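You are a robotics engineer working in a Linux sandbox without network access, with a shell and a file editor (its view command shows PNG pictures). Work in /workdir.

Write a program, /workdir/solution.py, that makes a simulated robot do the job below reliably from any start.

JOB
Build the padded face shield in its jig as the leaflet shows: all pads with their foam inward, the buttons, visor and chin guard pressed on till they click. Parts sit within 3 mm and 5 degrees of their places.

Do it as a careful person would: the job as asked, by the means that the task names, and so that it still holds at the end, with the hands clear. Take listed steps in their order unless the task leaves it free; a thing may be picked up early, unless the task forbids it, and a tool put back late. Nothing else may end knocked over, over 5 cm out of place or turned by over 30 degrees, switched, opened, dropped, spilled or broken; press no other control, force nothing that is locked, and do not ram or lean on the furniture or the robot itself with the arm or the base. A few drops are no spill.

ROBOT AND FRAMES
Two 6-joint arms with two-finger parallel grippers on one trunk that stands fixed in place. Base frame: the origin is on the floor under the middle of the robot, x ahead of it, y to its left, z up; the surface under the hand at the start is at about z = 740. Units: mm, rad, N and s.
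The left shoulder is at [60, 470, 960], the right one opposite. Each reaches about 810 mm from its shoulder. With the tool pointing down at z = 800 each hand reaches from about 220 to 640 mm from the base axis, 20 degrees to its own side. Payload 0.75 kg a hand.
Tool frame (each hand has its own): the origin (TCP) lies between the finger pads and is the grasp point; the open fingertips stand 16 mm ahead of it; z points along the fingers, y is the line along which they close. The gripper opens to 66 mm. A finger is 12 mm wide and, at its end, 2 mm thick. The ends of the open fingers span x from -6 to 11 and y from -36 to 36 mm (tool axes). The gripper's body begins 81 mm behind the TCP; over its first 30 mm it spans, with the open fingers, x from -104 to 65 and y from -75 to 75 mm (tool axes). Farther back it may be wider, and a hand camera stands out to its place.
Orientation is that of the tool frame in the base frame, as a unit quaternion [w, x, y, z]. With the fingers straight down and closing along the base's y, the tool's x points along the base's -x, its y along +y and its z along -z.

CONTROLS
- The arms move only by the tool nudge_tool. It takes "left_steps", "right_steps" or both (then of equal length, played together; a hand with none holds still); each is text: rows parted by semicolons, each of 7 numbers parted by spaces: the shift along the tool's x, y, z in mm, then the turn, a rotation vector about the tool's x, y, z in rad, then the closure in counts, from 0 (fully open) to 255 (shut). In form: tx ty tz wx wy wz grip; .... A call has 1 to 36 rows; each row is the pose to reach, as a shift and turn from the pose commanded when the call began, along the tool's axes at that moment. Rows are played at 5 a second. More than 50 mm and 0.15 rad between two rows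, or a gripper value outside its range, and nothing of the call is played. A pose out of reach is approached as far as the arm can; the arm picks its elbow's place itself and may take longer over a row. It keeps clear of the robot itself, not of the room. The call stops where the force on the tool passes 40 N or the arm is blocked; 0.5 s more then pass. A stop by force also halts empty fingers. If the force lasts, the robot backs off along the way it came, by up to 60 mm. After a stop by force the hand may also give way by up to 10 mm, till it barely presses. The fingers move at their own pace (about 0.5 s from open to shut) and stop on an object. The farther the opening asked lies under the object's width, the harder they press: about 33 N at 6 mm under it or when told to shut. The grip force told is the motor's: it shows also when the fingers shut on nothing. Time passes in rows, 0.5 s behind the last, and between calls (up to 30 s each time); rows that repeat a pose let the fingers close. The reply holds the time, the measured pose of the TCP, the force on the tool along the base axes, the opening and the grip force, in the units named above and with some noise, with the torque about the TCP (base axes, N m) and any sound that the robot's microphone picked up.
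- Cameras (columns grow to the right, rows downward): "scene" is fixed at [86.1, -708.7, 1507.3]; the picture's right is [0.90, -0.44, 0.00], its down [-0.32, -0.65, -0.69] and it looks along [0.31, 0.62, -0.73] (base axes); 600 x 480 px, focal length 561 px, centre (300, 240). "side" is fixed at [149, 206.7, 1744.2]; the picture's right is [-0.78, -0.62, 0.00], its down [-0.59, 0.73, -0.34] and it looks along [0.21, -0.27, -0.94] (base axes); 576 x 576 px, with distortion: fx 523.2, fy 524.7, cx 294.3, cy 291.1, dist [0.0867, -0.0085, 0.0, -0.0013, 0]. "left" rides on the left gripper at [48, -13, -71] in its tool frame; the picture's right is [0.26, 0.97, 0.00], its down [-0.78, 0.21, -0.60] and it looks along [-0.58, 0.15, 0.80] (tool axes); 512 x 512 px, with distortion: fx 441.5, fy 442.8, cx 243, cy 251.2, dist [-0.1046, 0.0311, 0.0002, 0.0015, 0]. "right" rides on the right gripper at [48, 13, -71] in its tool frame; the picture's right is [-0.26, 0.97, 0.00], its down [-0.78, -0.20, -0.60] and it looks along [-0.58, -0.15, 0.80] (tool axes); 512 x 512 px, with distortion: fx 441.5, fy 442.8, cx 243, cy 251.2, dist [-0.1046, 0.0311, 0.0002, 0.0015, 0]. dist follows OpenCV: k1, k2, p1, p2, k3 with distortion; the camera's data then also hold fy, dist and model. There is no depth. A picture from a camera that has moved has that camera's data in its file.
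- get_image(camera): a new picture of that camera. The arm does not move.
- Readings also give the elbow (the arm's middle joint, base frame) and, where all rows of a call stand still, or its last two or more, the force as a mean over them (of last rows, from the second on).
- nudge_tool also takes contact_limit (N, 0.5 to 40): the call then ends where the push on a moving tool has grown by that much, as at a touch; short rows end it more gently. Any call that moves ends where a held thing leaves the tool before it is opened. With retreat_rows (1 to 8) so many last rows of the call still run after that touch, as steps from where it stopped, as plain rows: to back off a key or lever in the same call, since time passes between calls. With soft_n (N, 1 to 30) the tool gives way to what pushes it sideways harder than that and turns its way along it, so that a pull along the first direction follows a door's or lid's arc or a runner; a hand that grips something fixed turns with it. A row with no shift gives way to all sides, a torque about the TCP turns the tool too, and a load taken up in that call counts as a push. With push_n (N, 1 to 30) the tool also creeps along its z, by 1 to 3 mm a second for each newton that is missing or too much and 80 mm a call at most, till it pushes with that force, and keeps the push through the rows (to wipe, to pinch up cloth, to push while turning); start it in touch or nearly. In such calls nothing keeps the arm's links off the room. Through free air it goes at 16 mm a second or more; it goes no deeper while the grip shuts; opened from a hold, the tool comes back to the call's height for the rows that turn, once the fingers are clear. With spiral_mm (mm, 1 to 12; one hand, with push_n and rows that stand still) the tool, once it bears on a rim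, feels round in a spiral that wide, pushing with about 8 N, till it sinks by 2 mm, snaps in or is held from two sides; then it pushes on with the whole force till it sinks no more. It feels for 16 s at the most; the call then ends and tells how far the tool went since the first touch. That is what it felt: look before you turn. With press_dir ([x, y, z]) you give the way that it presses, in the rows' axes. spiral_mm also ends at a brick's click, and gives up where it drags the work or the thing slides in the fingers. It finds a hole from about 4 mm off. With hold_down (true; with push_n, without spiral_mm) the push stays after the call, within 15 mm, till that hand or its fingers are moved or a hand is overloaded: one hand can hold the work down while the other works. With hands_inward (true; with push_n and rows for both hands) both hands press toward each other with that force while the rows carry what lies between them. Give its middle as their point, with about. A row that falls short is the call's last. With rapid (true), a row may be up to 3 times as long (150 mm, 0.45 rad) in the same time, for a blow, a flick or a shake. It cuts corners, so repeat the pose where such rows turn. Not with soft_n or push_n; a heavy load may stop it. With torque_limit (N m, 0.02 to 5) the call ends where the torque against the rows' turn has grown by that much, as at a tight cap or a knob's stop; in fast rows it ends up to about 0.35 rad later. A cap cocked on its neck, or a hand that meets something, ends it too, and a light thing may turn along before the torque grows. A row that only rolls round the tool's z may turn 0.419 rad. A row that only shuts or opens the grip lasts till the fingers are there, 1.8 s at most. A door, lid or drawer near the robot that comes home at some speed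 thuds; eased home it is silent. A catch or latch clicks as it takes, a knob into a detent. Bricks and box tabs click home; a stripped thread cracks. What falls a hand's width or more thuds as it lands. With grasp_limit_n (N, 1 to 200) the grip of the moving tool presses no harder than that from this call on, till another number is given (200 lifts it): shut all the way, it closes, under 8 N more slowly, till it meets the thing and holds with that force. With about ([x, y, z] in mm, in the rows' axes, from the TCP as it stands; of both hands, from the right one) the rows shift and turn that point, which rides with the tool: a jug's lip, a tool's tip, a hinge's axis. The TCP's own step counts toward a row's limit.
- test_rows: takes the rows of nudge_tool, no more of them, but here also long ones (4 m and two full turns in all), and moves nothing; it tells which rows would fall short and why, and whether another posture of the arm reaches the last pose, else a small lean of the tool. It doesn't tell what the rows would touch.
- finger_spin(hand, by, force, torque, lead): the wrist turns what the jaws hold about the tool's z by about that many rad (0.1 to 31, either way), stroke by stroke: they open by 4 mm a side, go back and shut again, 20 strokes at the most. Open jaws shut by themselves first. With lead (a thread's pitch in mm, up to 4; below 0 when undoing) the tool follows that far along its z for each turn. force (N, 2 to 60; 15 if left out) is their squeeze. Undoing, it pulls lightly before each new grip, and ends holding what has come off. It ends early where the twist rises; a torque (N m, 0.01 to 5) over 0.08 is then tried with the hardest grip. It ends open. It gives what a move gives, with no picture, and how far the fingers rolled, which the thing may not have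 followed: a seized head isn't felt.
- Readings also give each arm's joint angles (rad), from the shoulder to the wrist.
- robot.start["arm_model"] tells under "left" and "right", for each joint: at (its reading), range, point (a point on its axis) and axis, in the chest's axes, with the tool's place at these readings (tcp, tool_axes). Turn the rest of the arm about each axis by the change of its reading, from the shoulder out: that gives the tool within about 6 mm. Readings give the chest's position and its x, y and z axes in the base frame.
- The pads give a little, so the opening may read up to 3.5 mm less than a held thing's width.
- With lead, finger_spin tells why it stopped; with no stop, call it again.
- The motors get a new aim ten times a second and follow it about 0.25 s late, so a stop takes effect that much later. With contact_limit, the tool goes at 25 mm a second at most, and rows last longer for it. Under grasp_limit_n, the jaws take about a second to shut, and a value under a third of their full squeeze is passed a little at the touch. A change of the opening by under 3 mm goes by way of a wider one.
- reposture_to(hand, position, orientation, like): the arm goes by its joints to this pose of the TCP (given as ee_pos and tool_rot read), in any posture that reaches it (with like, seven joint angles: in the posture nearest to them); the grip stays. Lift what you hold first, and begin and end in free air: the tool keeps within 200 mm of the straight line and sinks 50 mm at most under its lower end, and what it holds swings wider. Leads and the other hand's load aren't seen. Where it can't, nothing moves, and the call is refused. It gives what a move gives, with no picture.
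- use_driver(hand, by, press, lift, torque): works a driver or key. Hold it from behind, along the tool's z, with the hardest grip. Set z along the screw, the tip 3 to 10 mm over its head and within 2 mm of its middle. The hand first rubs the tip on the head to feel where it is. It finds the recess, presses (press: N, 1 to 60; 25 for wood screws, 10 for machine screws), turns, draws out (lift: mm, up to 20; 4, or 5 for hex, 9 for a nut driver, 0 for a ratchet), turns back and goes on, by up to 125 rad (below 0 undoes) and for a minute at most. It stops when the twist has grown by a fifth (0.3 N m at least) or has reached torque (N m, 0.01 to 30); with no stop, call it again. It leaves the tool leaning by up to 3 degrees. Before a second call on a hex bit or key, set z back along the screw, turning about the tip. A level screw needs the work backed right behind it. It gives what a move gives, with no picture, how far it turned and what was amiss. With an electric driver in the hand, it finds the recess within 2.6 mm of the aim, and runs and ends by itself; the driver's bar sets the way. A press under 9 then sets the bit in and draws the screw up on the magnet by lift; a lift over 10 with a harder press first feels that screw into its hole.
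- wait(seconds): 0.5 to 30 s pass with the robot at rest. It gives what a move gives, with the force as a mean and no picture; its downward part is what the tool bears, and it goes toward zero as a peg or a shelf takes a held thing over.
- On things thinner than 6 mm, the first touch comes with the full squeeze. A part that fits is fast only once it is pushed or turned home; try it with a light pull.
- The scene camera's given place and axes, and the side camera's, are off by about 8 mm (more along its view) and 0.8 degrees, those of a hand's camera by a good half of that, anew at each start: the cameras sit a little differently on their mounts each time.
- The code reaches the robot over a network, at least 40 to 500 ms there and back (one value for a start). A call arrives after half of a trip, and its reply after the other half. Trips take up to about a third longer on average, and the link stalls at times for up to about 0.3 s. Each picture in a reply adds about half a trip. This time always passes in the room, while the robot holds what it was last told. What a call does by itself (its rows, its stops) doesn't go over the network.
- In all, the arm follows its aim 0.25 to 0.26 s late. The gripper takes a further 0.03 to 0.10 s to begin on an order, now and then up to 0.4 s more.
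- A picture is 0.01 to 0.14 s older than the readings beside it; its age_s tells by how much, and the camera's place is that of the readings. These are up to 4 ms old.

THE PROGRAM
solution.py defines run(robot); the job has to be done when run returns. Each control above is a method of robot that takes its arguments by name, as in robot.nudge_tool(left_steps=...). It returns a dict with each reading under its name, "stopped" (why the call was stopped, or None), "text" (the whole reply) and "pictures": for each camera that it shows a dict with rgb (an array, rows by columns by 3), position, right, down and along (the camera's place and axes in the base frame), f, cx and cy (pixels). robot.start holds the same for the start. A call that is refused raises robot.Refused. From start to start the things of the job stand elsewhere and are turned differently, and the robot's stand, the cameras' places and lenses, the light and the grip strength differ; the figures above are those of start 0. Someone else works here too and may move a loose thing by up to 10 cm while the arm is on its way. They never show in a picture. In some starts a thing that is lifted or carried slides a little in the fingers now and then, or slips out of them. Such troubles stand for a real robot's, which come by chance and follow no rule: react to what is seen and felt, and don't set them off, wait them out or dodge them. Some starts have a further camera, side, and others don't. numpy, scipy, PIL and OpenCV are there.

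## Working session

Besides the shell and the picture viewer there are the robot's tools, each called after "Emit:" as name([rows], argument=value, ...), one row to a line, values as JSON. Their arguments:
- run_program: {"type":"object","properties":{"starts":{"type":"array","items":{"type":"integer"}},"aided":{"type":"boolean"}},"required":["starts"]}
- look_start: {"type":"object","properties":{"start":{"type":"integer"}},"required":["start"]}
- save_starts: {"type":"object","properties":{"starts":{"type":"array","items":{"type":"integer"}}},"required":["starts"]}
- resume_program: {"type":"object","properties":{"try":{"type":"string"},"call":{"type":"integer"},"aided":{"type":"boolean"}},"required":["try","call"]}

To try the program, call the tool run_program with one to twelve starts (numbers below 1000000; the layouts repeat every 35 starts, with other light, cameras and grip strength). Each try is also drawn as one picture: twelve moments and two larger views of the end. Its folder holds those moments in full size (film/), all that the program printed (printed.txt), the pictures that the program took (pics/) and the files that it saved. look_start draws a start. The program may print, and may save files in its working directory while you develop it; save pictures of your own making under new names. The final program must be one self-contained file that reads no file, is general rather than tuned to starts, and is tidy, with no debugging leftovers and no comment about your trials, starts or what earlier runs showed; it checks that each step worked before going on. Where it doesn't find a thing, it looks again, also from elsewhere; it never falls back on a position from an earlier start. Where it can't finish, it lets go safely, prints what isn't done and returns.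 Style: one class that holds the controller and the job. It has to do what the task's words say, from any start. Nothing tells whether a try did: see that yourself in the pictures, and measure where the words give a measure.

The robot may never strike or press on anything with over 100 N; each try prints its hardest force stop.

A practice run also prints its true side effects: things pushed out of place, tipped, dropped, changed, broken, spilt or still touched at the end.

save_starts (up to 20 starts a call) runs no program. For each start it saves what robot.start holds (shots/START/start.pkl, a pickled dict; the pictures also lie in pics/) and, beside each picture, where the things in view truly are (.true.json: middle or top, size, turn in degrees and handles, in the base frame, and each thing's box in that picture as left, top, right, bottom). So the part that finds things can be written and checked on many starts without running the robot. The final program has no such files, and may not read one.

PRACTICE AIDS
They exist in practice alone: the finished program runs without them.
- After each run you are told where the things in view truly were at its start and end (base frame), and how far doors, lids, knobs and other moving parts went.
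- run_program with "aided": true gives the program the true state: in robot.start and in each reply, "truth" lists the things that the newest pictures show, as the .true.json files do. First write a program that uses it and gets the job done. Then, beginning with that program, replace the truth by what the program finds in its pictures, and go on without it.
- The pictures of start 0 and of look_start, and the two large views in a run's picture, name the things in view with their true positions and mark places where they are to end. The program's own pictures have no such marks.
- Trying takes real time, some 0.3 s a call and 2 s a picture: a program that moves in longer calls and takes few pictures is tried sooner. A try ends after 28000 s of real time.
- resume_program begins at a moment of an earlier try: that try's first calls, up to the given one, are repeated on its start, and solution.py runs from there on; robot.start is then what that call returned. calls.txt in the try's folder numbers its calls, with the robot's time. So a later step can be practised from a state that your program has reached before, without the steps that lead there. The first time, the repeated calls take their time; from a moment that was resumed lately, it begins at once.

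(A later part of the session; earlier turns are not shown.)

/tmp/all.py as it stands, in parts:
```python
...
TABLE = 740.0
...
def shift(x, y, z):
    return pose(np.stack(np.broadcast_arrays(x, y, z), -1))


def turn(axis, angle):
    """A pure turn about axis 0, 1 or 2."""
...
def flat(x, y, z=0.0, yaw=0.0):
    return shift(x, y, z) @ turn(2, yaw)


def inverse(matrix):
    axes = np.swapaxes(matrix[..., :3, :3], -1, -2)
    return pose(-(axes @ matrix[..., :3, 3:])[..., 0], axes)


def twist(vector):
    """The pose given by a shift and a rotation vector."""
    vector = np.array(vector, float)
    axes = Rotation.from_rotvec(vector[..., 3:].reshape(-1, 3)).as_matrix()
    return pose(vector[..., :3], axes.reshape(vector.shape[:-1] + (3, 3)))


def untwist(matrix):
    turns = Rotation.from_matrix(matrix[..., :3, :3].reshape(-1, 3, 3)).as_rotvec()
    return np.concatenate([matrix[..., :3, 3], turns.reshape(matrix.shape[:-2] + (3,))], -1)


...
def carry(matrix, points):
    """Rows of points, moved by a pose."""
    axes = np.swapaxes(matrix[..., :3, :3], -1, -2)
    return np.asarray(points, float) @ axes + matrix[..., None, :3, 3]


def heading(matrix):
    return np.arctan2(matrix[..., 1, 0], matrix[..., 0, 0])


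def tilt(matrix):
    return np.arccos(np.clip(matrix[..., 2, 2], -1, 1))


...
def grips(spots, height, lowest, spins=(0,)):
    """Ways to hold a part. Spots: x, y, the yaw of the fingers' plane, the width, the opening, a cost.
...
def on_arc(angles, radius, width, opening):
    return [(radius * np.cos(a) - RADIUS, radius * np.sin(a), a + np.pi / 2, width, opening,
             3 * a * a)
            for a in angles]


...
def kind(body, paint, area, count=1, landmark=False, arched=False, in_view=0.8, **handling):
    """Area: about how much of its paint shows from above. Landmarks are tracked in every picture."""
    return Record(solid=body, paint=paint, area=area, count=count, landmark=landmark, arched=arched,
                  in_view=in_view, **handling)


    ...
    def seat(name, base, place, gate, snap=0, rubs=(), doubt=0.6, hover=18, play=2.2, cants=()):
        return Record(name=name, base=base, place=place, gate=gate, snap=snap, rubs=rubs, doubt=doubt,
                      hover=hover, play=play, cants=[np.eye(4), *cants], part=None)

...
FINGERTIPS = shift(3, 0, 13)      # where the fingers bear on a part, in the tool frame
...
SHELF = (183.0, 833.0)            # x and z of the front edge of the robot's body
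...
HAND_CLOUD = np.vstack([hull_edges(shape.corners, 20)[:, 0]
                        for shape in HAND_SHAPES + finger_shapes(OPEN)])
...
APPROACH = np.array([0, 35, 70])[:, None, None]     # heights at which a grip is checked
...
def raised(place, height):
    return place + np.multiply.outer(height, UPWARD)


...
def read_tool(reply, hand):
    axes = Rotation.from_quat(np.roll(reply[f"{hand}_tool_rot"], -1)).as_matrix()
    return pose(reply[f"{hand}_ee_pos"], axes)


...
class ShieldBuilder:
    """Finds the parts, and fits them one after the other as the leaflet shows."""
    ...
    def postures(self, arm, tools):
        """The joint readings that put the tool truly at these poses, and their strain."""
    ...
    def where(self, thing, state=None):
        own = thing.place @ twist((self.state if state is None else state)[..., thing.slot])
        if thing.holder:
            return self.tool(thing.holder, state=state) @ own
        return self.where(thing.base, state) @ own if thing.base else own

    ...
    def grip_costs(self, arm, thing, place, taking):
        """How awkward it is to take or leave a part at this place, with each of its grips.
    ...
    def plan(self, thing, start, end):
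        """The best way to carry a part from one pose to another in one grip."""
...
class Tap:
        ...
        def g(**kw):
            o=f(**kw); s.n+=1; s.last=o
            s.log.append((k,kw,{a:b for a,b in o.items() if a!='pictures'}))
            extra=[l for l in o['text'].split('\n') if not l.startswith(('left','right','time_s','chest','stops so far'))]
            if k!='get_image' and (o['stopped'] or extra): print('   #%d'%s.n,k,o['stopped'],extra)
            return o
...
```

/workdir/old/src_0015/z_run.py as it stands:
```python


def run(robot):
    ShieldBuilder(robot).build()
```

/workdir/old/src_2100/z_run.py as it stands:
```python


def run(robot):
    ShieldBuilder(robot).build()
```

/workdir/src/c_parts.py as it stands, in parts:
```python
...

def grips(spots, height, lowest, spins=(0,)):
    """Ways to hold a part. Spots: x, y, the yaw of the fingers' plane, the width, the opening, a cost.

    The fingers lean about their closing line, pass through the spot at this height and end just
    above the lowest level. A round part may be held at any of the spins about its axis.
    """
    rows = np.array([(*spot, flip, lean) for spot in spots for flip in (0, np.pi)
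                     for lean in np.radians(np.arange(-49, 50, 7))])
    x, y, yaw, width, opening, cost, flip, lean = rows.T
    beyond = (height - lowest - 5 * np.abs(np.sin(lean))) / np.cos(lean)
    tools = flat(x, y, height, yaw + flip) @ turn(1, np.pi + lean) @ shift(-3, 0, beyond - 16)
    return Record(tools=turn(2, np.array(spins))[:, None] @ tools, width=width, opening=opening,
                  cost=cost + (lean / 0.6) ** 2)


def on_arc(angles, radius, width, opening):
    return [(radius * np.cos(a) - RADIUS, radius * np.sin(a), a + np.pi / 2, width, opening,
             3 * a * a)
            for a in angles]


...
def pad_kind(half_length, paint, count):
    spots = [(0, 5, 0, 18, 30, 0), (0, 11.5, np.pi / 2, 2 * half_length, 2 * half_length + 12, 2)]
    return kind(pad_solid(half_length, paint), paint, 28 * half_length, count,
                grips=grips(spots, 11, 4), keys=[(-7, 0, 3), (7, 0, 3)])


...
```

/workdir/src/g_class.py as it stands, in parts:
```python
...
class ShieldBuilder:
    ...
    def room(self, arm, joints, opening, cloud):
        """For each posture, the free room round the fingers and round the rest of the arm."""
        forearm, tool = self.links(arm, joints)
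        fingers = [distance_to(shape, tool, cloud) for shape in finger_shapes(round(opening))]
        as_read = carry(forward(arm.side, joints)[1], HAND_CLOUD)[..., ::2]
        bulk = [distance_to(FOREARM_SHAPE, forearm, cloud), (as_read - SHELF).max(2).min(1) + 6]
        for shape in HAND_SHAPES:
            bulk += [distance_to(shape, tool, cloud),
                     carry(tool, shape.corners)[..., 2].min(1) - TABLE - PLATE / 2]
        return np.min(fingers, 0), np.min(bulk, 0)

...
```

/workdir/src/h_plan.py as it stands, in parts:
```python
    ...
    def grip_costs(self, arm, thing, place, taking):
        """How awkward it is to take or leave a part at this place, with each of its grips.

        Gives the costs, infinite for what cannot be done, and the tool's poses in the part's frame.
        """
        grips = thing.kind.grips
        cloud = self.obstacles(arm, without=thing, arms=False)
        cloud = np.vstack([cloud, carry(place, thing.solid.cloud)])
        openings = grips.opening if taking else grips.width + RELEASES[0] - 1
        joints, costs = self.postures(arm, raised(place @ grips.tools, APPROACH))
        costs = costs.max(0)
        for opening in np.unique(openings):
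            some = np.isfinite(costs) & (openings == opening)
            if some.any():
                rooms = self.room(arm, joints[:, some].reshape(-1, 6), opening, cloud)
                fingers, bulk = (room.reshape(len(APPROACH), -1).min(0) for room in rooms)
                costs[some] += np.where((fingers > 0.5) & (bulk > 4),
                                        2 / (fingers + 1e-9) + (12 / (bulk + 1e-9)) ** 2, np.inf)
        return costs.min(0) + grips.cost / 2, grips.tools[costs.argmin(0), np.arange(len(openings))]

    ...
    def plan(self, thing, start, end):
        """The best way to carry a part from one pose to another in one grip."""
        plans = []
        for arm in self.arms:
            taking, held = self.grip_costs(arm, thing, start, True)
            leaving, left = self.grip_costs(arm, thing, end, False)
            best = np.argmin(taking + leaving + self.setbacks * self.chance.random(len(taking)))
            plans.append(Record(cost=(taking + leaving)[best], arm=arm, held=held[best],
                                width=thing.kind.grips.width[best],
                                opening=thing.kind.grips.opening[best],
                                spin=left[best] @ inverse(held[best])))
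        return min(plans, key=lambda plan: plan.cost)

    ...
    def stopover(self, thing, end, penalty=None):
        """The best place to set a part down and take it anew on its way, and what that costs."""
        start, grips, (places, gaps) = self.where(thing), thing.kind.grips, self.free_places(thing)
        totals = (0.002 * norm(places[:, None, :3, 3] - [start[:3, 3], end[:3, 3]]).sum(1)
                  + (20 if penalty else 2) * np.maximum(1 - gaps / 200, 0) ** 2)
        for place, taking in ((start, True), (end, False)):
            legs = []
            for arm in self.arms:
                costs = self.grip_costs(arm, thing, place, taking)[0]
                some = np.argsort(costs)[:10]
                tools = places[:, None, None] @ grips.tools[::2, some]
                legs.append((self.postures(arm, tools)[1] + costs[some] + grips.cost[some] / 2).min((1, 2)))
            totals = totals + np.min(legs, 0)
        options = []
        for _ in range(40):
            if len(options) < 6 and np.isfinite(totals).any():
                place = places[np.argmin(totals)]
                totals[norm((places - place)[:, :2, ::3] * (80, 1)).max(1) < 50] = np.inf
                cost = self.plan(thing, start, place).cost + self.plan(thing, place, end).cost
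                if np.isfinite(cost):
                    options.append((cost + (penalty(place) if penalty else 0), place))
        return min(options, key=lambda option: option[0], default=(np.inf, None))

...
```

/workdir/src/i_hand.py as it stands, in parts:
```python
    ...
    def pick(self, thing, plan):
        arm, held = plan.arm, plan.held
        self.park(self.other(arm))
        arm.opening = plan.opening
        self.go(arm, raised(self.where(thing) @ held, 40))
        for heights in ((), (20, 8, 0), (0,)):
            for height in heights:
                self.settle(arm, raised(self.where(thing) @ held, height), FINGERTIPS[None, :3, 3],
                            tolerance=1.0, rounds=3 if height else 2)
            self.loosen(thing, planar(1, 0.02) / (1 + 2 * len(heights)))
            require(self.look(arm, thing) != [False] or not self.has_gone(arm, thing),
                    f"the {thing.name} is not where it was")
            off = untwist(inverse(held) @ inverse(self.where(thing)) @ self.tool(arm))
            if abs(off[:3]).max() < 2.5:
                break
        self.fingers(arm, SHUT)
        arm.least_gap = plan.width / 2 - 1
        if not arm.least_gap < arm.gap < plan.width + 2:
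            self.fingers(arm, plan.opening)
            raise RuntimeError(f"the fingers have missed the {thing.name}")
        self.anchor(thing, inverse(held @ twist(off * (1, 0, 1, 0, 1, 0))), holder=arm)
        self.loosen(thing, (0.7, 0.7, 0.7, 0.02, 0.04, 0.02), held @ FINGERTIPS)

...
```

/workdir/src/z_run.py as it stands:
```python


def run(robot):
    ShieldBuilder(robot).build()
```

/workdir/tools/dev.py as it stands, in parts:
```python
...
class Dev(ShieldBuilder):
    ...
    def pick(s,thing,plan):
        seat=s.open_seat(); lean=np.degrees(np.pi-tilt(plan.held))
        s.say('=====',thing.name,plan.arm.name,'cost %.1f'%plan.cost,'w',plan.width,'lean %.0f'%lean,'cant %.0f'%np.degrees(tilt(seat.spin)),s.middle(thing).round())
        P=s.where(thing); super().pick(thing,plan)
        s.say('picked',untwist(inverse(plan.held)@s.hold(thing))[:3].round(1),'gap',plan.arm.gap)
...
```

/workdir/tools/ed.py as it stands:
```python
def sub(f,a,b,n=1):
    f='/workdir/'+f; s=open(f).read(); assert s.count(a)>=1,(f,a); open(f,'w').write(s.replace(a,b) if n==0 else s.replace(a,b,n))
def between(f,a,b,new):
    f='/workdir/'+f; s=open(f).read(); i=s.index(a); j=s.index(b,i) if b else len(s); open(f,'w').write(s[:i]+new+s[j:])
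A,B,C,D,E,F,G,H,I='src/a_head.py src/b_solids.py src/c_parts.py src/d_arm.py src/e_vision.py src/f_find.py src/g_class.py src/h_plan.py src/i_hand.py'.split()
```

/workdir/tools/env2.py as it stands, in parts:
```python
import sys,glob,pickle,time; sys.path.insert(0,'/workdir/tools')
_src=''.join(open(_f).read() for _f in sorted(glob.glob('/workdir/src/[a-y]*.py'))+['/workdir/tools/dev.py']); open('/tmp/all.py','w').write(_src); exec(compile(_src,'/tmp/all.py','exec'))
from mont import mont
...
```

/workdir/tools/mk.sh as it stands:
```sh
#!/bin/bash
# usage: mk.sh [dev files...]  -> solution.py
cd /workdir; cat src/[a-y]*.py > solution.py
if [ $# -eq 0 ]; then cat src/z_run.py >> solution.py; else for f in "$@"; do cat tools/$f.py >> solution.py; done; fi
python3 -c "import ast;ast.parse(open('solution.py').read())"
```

View /workdir/runs/029_start33/pics/000_side.png

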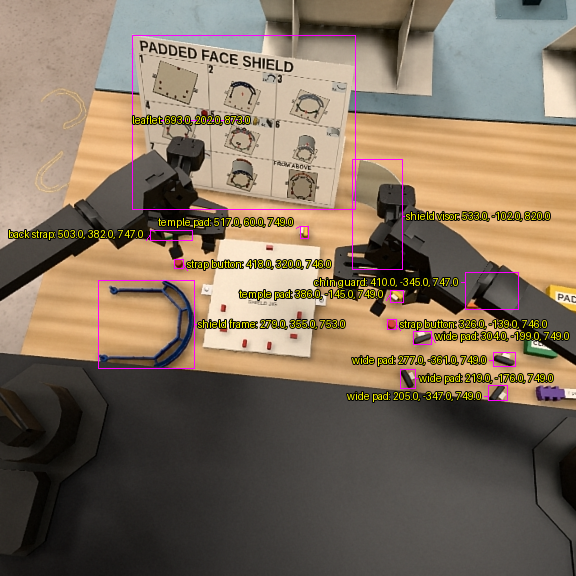

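View /workdir/runs/029_start33/pics/000_scene.png

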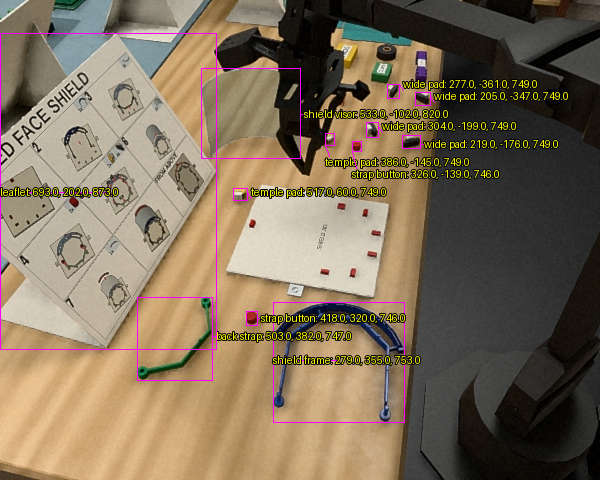

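```bash
cd /workdir && ls tools; cat > tools/x12.py <<'E'
def run(robot):
    b=ShieldBuilder(robot); arm=b.arms[1]; T0=read_tool(robot.start,'right'); g=b.kinds['wide pad'].grips
    for x,y,yaw in ((202,-351,-36),(215,-242,-176),(222,-180,30),(215,-300,45)):
        P=flat(x,y,TABLE,np.radians(yaw)); tools=(P@g.tools)[0]; joints,costs=b.postures(arm,tools); out=[]
        for k in np.flatnonzero(np.isfinite(costs)):
            room=(carry(tools[k],HAND_CLOUD)[:,::2]-SHELF).max(1).min()+6
            if not -14<room<8: continue
            rows=';'.join(' '.join('%.4f'%v for v in untwist(inverse(T0)@raised(tools[k],h)))+' 150' for h in (200,70,35,0))
            t=robot.test_rows(right_steps=rows)['text']
            out.append('k%d lean %d room %.0f: %s'%(k,k%15*7-49,room,t[:110].replace('\n',' ')))
        print(x,y,yaw); print('\n'.join(out))
E
tools/mk.sh x12
```

```text
arcs.py
base.py
blk.py
dev.py
e1.py
e10.py
e2.py
e3.py
e4.py
e5.py
e6.py
e7.py
e8.py
e9.py
ed.py
env.py
env2.py
env3.py
f1.py
f2.py
f3.py
fz.py
geo.py
jigs.pkl
jigs.py
m.sh
mk.sh
mont.py
ov.py
p.sh
plans.py
pm.py
reach.py
rep.py
sb.sh
sv.py
t.sh
vis0.py
why.py
x1.py
x10.py
x11.py
x2.py
x3.py
x4.py
x5.py
x6.py
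x7.py
x8.py
x9.py
```

Emit:
run_program(starts=[33], aided=true)

```text
start 33: the program ran to its end; ended at 8 s after 56 calls; force stops 0; side effects: none; picture: runs/030_start33/film.png
truly, at the start (base frame, mm): shield frame middle [279.0, 355.0, 753.0], turned -175.0 degrees; back strap middle [503.0, 382.0, 747.0], turned -109.0 degrees; wide pad middle [277.0, -361.0, 749.0], turned -105.0 degrees; wide pad middle [304.0, -199.0, 749.0], turned -64.0 degrees; wide pad middle [205.0, -347.0, 749.0], turned 144.0 degrees; wide pad middle [219.0, -176.0, 749.0], turned -150.0 degrees; temple pad middle [517.0, 60.0, 749.0], turned 3.0 degrees; temple pad middle [386.0, -145.0, 749.0], turned 53.0 degrees; strap button middle [418.0, 320.0, 746.0], turned -22.0 degrees; strap button middle [326.0, -139.0, 746.0], turned -112.0 degrees; shield visor middle [533.0, -102.0, 820.0], turned -161.0 degrees; chin guard middle [410.0, -345.0, 747.0], turned 128.0 degrees; leaflet middle [693.0, 202.0, 873.0], turned -94.0 degrees
truly, at the end (base frame, mm): shield frame middle [279.0, 355.0, 753.0], turned -175.0 degrees; back strap middle [503.0, 382.0, 747.0], turned -109.0 degrees; wide pad middle [277.0, -361.0, 749.0], turned -105.0 degrees; wide pad middle [304.0, -199.0, 749.0], turned -64.0 degrees; wide pad middle [205.0, -347.0, 749.0], turned 144.0 degrees; wide pad middle [219.0, -176.0, 749.0], turned -150.0 degrees; temple pad middle [517.0, 60.0, 749.0], turned 3.0 degrees; temple pad middle [386.0, -145.0, 749.0], turned 53.0 degrees; strap button middle [418.0, 320.0, 746.0], turned -22.0 degrees; strap button middle [326.0, -139.0, 746.0], turned -112.0 degrees; shield visor middle [533.0, -102.0, 820.0], turned -161.0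 degrees; chin guard middle [410.0, -345.0, 747.0], turned 128.0 degrees; leaflet middle [693.0, 202.0, 873.0], turned -94.0 degrees
 right hand would fall short: row 3, 4 (row 3: the arm would meet the robot's body; short by 22.0 mm and 0.0 ra
k54 lean 14 room -12: right hand would fall short: row 3, 4 (row 3: the arm would meet the robot's body; short by 28.0 mm and 0.0 ra
k55 lean 21 room -12: right hand would fall short: row 3, 4 (row 3: the arm would meet the robot's body; short by 22.0 mm and 0.0 ra
k56 lean 28 room -11: right hand would fall short: row 3, 4 (row 3: the arm would meet the robot's body; short by 16.0 mm and 0.0 ra
k57 lean 35 room -8: right hand would fall short: row 3, 4 (row 3: the arm would meet the robot's body; short by 6.0 mm and 0.0 rad
k58 lean 42 room -5: right hand would fall short: row 4 (row 4: the arm would meet the robot's body; short by 22.0 mm and 0.0 rad; 
k59 lean 49 room -7: every row is in reach
215 -300 45
k8 lean 7 room -14: right hand would fall short: row 3, 4 (row 3: the arm would meet the robot's body; short by 30.0 mm and 0.0 ra
k9 lean 14 room -12: right hand would fall short: row 3, 4 (row 3: the arm would meet the robot's body; short by 25.0 mm and 0.0 ra
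k10 lean 21 room -9: right hand would fall short: row 3, 4 (row 3: the arm would meet the robot's body; short by 15.0 mm and 0.0 ra
k11 lean 28 room -3: right hand would fall short: row 4 (row 4: the arm would meet the robot's body; short by 28.0 mm and 0.0 rad; 
k12 lean 35 room -0: every row is in reach
k13 lean 42 room 1: every row is in reach
k14 lean 49 room 5: every row is in reach
k31 lean -42 room -3: right hand would fall short: row 3, 4 (row 3: the arm would meet the robot's body; short by 4.0 mm and 0.0 rad
k32 lean -35 room -8: right hand would fall short: row 3, 4 (row 3: the arm would meet the robot's body; short by 27.0 mm and 0.0 ra
k33 lean -28 room -10: right hand would fall short: row 3, 4 (row 3: the arm would meet the robot's body; short by 34.0 mm and 0.0 ra
k54 lean 14 room -14: right hand would fall short: row 2, 3, 4 (row 2: the arm would meet the robot's body; short by 7.0 mm and 0.0 
k55 lean 21 room -12: right hand would fall short: row 2, 3, 4 (row 2: the arm would meet the robot's body; short by 4.0 mm and 0.0 
k56 lean 28 room -8: right hand would fall short: row 3, 4 (row 3: the arm would meet the robot's body; short by 32.0 mm and 0.0 ra
k57 lean 35 room -2: right hand would fall short: row 4 (row 4: the arm would meet the robot's body; short by 29.0 mm and 0.0 rad; 
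k58 lean 42 room -3: every row is in reach
k59 lean 49 room -0: every row is in reach
```

```bash
cd /workdir; sed -E 's/right hand would fall short: /SHORT /; s/\(row.*short by/by/; s/ mm and.*//' runs/030_start33/printed.txt
```

```text
202 -351 -36
k9 lean 14 room -12: SHORT row 3, 4 by 35.0
k10 lean 21 room -7: SHORT row 3, 4 by 25.0
k11 lean 28 room -1: SHORT row 4 by 26.0
k12 lean 35 room -0: every row is in reach
k13 lean 42 room 1: every row is in reach
k14 lean 49 room 1: every row is in reach
k17 lean -35 room -1: every row is in reach
k18 lean -28 room -7: SHORT row 3, 4 by 22.0
k19 lean -21 room -10: SHORT row 3, 4 by 33.0
k40 lean 21 room -14: SHORT row 2, 3, 4 by 15.0
k41 lean 28 room -12: SHORT row 2, 3, 4 by 13.0
k42 lean 35 room -9: SHORT row 2, 3, 4 by 12.0
k43 lean 42 room -5: SHORT row 2, 3, 4 by 11.0
k44 lean 49 room -7: SHORT row 2, 3, 4 by 9.0
215 -242 -176
k6 lean -7 room 5: SHORT row 1, 2, 3, 4 by 63.0 m
k7 lean 0 room -4: SHORT row 1, 2, 3, 4 by 66.0 m
k8 lean 7 room -10: SHORT row 1, 2, 3, 4 by 69.0 m
k21 lean -7 room -12: SHORT row 4 by 10.0
k22 lean 0 room -5: every row is in reach
k23 lean 7 room 1: every row is in reach
k24 lean 14 room 8: every row is in reach
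222 -180 30
k6 lean -7 room -13: SHORT row 3, 4 by 6.0
k7 lean 0 room -7: SHORT row 4 by 31.0
k8 lean 7 room -2: SHORT row 4 by 21.0
k9 lean 14 room 1: every row is in reach
k10 lean 21 room 5: every row is in reach
k19 lean -21 room 4: SHORT row 1, 2, 3, 4 by 31.0 m
k20 lean -14 room -2: SHORT row 1, 2, 3, 4 by 32.0 m
k21 lean -7 room -8: SHORT row 1, 2, 3, 4 by 33.0 m
k30 lean -49 room -6: every row is in reach
k31 lean -42 room -7: SHORT row 4 by 37.0
k32 lean -35 room -9: SHORT row 3, 4 by 10.0
k33 lean -28 room -9: SHORT row 3, 4 by 16.0
k34 lean -21 room -12: SHORT row 3, 4 by 22.0
k54 lean 14 room -12: SHORT row 3, 4 by 28.0
k55 lean 21 room -12: SHORT row 3, 4 by 22.0
k56 lean 28 room -11: SHORT row 3, 4 by 16.0
k57 lean 35 room -8: SHORT row 3, 4 by 6.0
k58 lean 42 room -5: SHORT row 4 by 22.0
k59 lean 49 room -7: every row is in reach
215 -300 45
k8 lean 7 room -14: SHORT row 3, 4 by 30.0
k9 lean 14 room -12: SHORT row 3, 4 by 25.0
k10 lean 21 room -9: SHORT row 3, 4 by 15.0
k11 lean 28 room -3: SHORT row 4 by 28.0
k12 lean 35 room -0: every row is in reach
k13 lean 42 room 1: every row is in reach
k14 lean 49 room 5: every row is in reach
k31 lean -42 room -3: SHORT row 3, 4 by 4.0
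k32 lean -35 room -8: SHORT row 3, 4 by 27.0
k33 lean -28 room -10: SHORT row 3, 4 by 34.0
k54 lean 14 room -14: SHORT row 2, 3, 4 by 7.0
k55 lean 21 room -12: SHORT row 2, 3, 4 by 4.0
k56 lean 28 room -8: SHORT row 3, 4 by 32.0
k57 lean 35 room -2: SHORT row 4 by 29.0
k58 lean 42 room -3: every row is in reach
k59 lean 49 room -0: every row is in reach
```

```bash
cd /workdir && python3 - <<'E'
exec(open('/workdir/tools/ed.py').read())
between(C,'def grips(','def on_arc(','''def grips(spots, height, lowest, spins=(0,), skews=()):
    """Ways to hold a part. Spots: x, y, the yaw of the fingers' plane, the width, the opening, a cost.

    The fingers lean about their closing line, pass through the spot at this height and end just
    above the lowest level. A round part may be held at any of the spins about its axis. A light
    part may be taken askew across its narrow side: the fingers turn it square as they close.
    """
    rows = np.array([(*spot, flip, lean) for spot in spots for flip in (0, np.pi)
                     for lean in np.radians(np.arange(-49, 50, 7))])
    x, y, yaw, width, opening, cost, flip, lean = rows.T
    beyond = (height - lowest - 5 * np.abs(np.sin(lean))) / np.cos(lean)
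    tools = (flat(x, y, height, yaw + flip + np.array([*spins, *skews])[:, None])
             @ turn(1, np.pi + lean) @ shift(-3, 0, beyond - 16))
    return Record(tools=tools, square=len(spins), width=width, opening=opening,
                  cost=cost + (lean / 0.6) ** 2, skew_cost=np.where(width == width.min(), 5, np.inf))


''')
sub(C,'grips=grips(spots, 11, 4), keys','grips=grips(spots, 11, 4, skews=(-0.3, 0.3)), keys')
sub(H,'''        joints, costs = self.postures(arm, raised(place @ grips.tools, APPROACH))
        costs = costs.max(0)
''','''        tools = grips.tools if taking else grips.tools[:grips.square]
        joints, costs = self.postures(arm, raised(place @ tools, APPROACH))
        costs = costs.max(0)
        costs[grips.square:] += grips.skew_cost
''')
sub(H,'grips.tools[costs.argmin(0), np.arange(len(openings))]','tools[costs.argmin(0), np.arange(len(openings))]')
sub(H,'''        plans = []
        for arm in self.arms:
            taking, held = self.grip_costs(arm, thing, start, True)
            leaving, left = self.grip_costs(arm, thing, end, False)
            best = np.argmin(taking + leaving + self.setbacks * self.chance.random(len(taking)))
            plans.append(Record(cost=(taking + leaving)[best], arm=arm, held=held[best],
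                                width=thing.kind.grips.width[best],
                                opening=thing.kind.grips.opening[best],
                                spin=left[best] @ inverse(held[best])))
''','''        grips, plans = thing.kind.grips, []
        for arm in self.arms:
            taking, taken = self.grip_costs(arm, thing, start, True)
            leaving, left = self.grip_costs(arm, thing, end, False)
            best = np.argmin(taking + leaving + self.setbacks * self.chance.random(len(taking)))
            plans.append(Record(cost=(taking + leaving)[best], arm=arm, taken=taken[best],
                                held=grips.tools[0, best], width=grips.width[best],
                                opening=grips.opening[best],
                                spin=left[best] @ inverse(grips.tools[0, best])))
''')
sub(H,'grips.tools[::2, some]','grips.tools[:grips.square:2, some]')
sub(I,'arm, held = plan.arm, plan.held','arm, taken = plan.arm, plan.taken')
sub(I,'raised(self.where(thing) @ held, 40)','raised(self.where(thing) @ taken, 40)')
sub(I,'raised(self.where(thing) @ held, height)','raised(self.where(thing) @ taken, height)')
sub(I,'untwist(inverse(held) @ inverse','untwist(inverse(taken) @ inverse')
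sub(I,'inverse(held @ twist(off','inverse(plan.held @ twist(off')
sub(I,'0.04, 0.02), held @ FINGERTIPS)','0.04, 0.02), plan.held @ FINGERTIPS)')
sub(G,'.max(2).min(1) + 6]','.max(2).min(1) + 8]')
sub('tools/dev.py',"'cant %.0f'%np.degrees(tilt(seat.spin)),","'cant %.0f'%np.degrees(tilt(seat.spin)),'skew %.0f'%np.degrees(heading(plan.taken@inverse(plan.held))),")
E
cat tools/plans.py | head -60; OMP_NUM_THREADS=1 timeout 500 python3 tools/plans.py "[33,17,15,23]"
```

```text
"""offline: the planner alone on all layouts (parts are teleported)"""
exec(open('/workdir/tools/env3.py').read())
JIGS=pickle.load(open('/workdir/tools/jigs.pkl','rb'))
class P(ShieldBuilder):
    def search(s,n): pass
    def overlook(s,*a): pass
    def look(s,*a): pass
    def lift(s,t): pass
    def pick(s,t,plan): s.last=' %s%s%.0f'%(t.name[0].upper(),plan.arm.name[0],plan.cost); s.cost=plan.cost; s.worst=max(s.worst,plan.cost)
    def set_down(s,t,p): s.anchor(t,p); s.out+=s.last+'>(%d,%d)'%tuple(s.middle(t))
    def put(s,t,seat): s.anchor(t,seat.place,base=seat.on); s.out+=s.last*bool(s.cost>8); return True
seed=int(sys.argv[2]) if len(sys.argv)>2 else 0
for i in eval(sys.argv[1]):
    class R0: Refused=Exception; start=geo.start(i)
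    b=P(R0); b.out=''; b.worst=0; J=JIGS[i]; jx,jy=np.round((J[:2,3]-(12,30))/50)*50+(12,30); b.new_thing('jig',flat(jx,jy,TABLE),planar(1,.01))
    for n,Q in true_things(i):
        Q[2,3]=TABLE
        if seed: rng=np.random.default_rng(seed+i+len(b.things)); Q=shift(*rng.normal(0,4,2),0)@Q
        b.new_thing(n,Q,planar(1,.01))
    X,Y=MAP[:,:,0,0],MAP[:,:,0,1]
    junk=sum(np.hypot(X-jx-dx,Y-jy-dy)<42 for dx,dy in ((-52,-560),(-142,-610),(-52,-660),(48,-620)))>0
    b.tops=np.where((X>jx+250)&(abs(Y-jy-30)<230),1020.,np.where((X<max(190,jx-260))|junk|(Y>jy+460),760.,TABLE)); b.clutter=clutter_points(b.tops)
    t0=time.time()
    try:
        while b.open_seat(): b.fill(b.open_seat())
    except RuntimeError as e: b.out+=' FAIL '+str(e); seat=b.open_seat(); t=b.choose(seat); b.args=(t,b.over(seat)); b.robot=None; pickle.dump(b.__dict__,open('/tmp/f%d.pkl'%i,'wb'))
    print('%2d'%i,b.missing() or '','%.0fs'%(time.time()-t0),b.out,flush=True)
33  69s  Wl9 Wr2>(310,-70) Wr9>(250,-70) Tr6>(310,-69)
17  37s  Cr2>(490,-370)
15  61s  Wr2>(430,-190) Tr3>(370,-130) Vr2>(340,-100)
23  32s  Wr11
```

```bash
cd /workdir && tools/mk.sh dev x11
```

```text
(no output)
```

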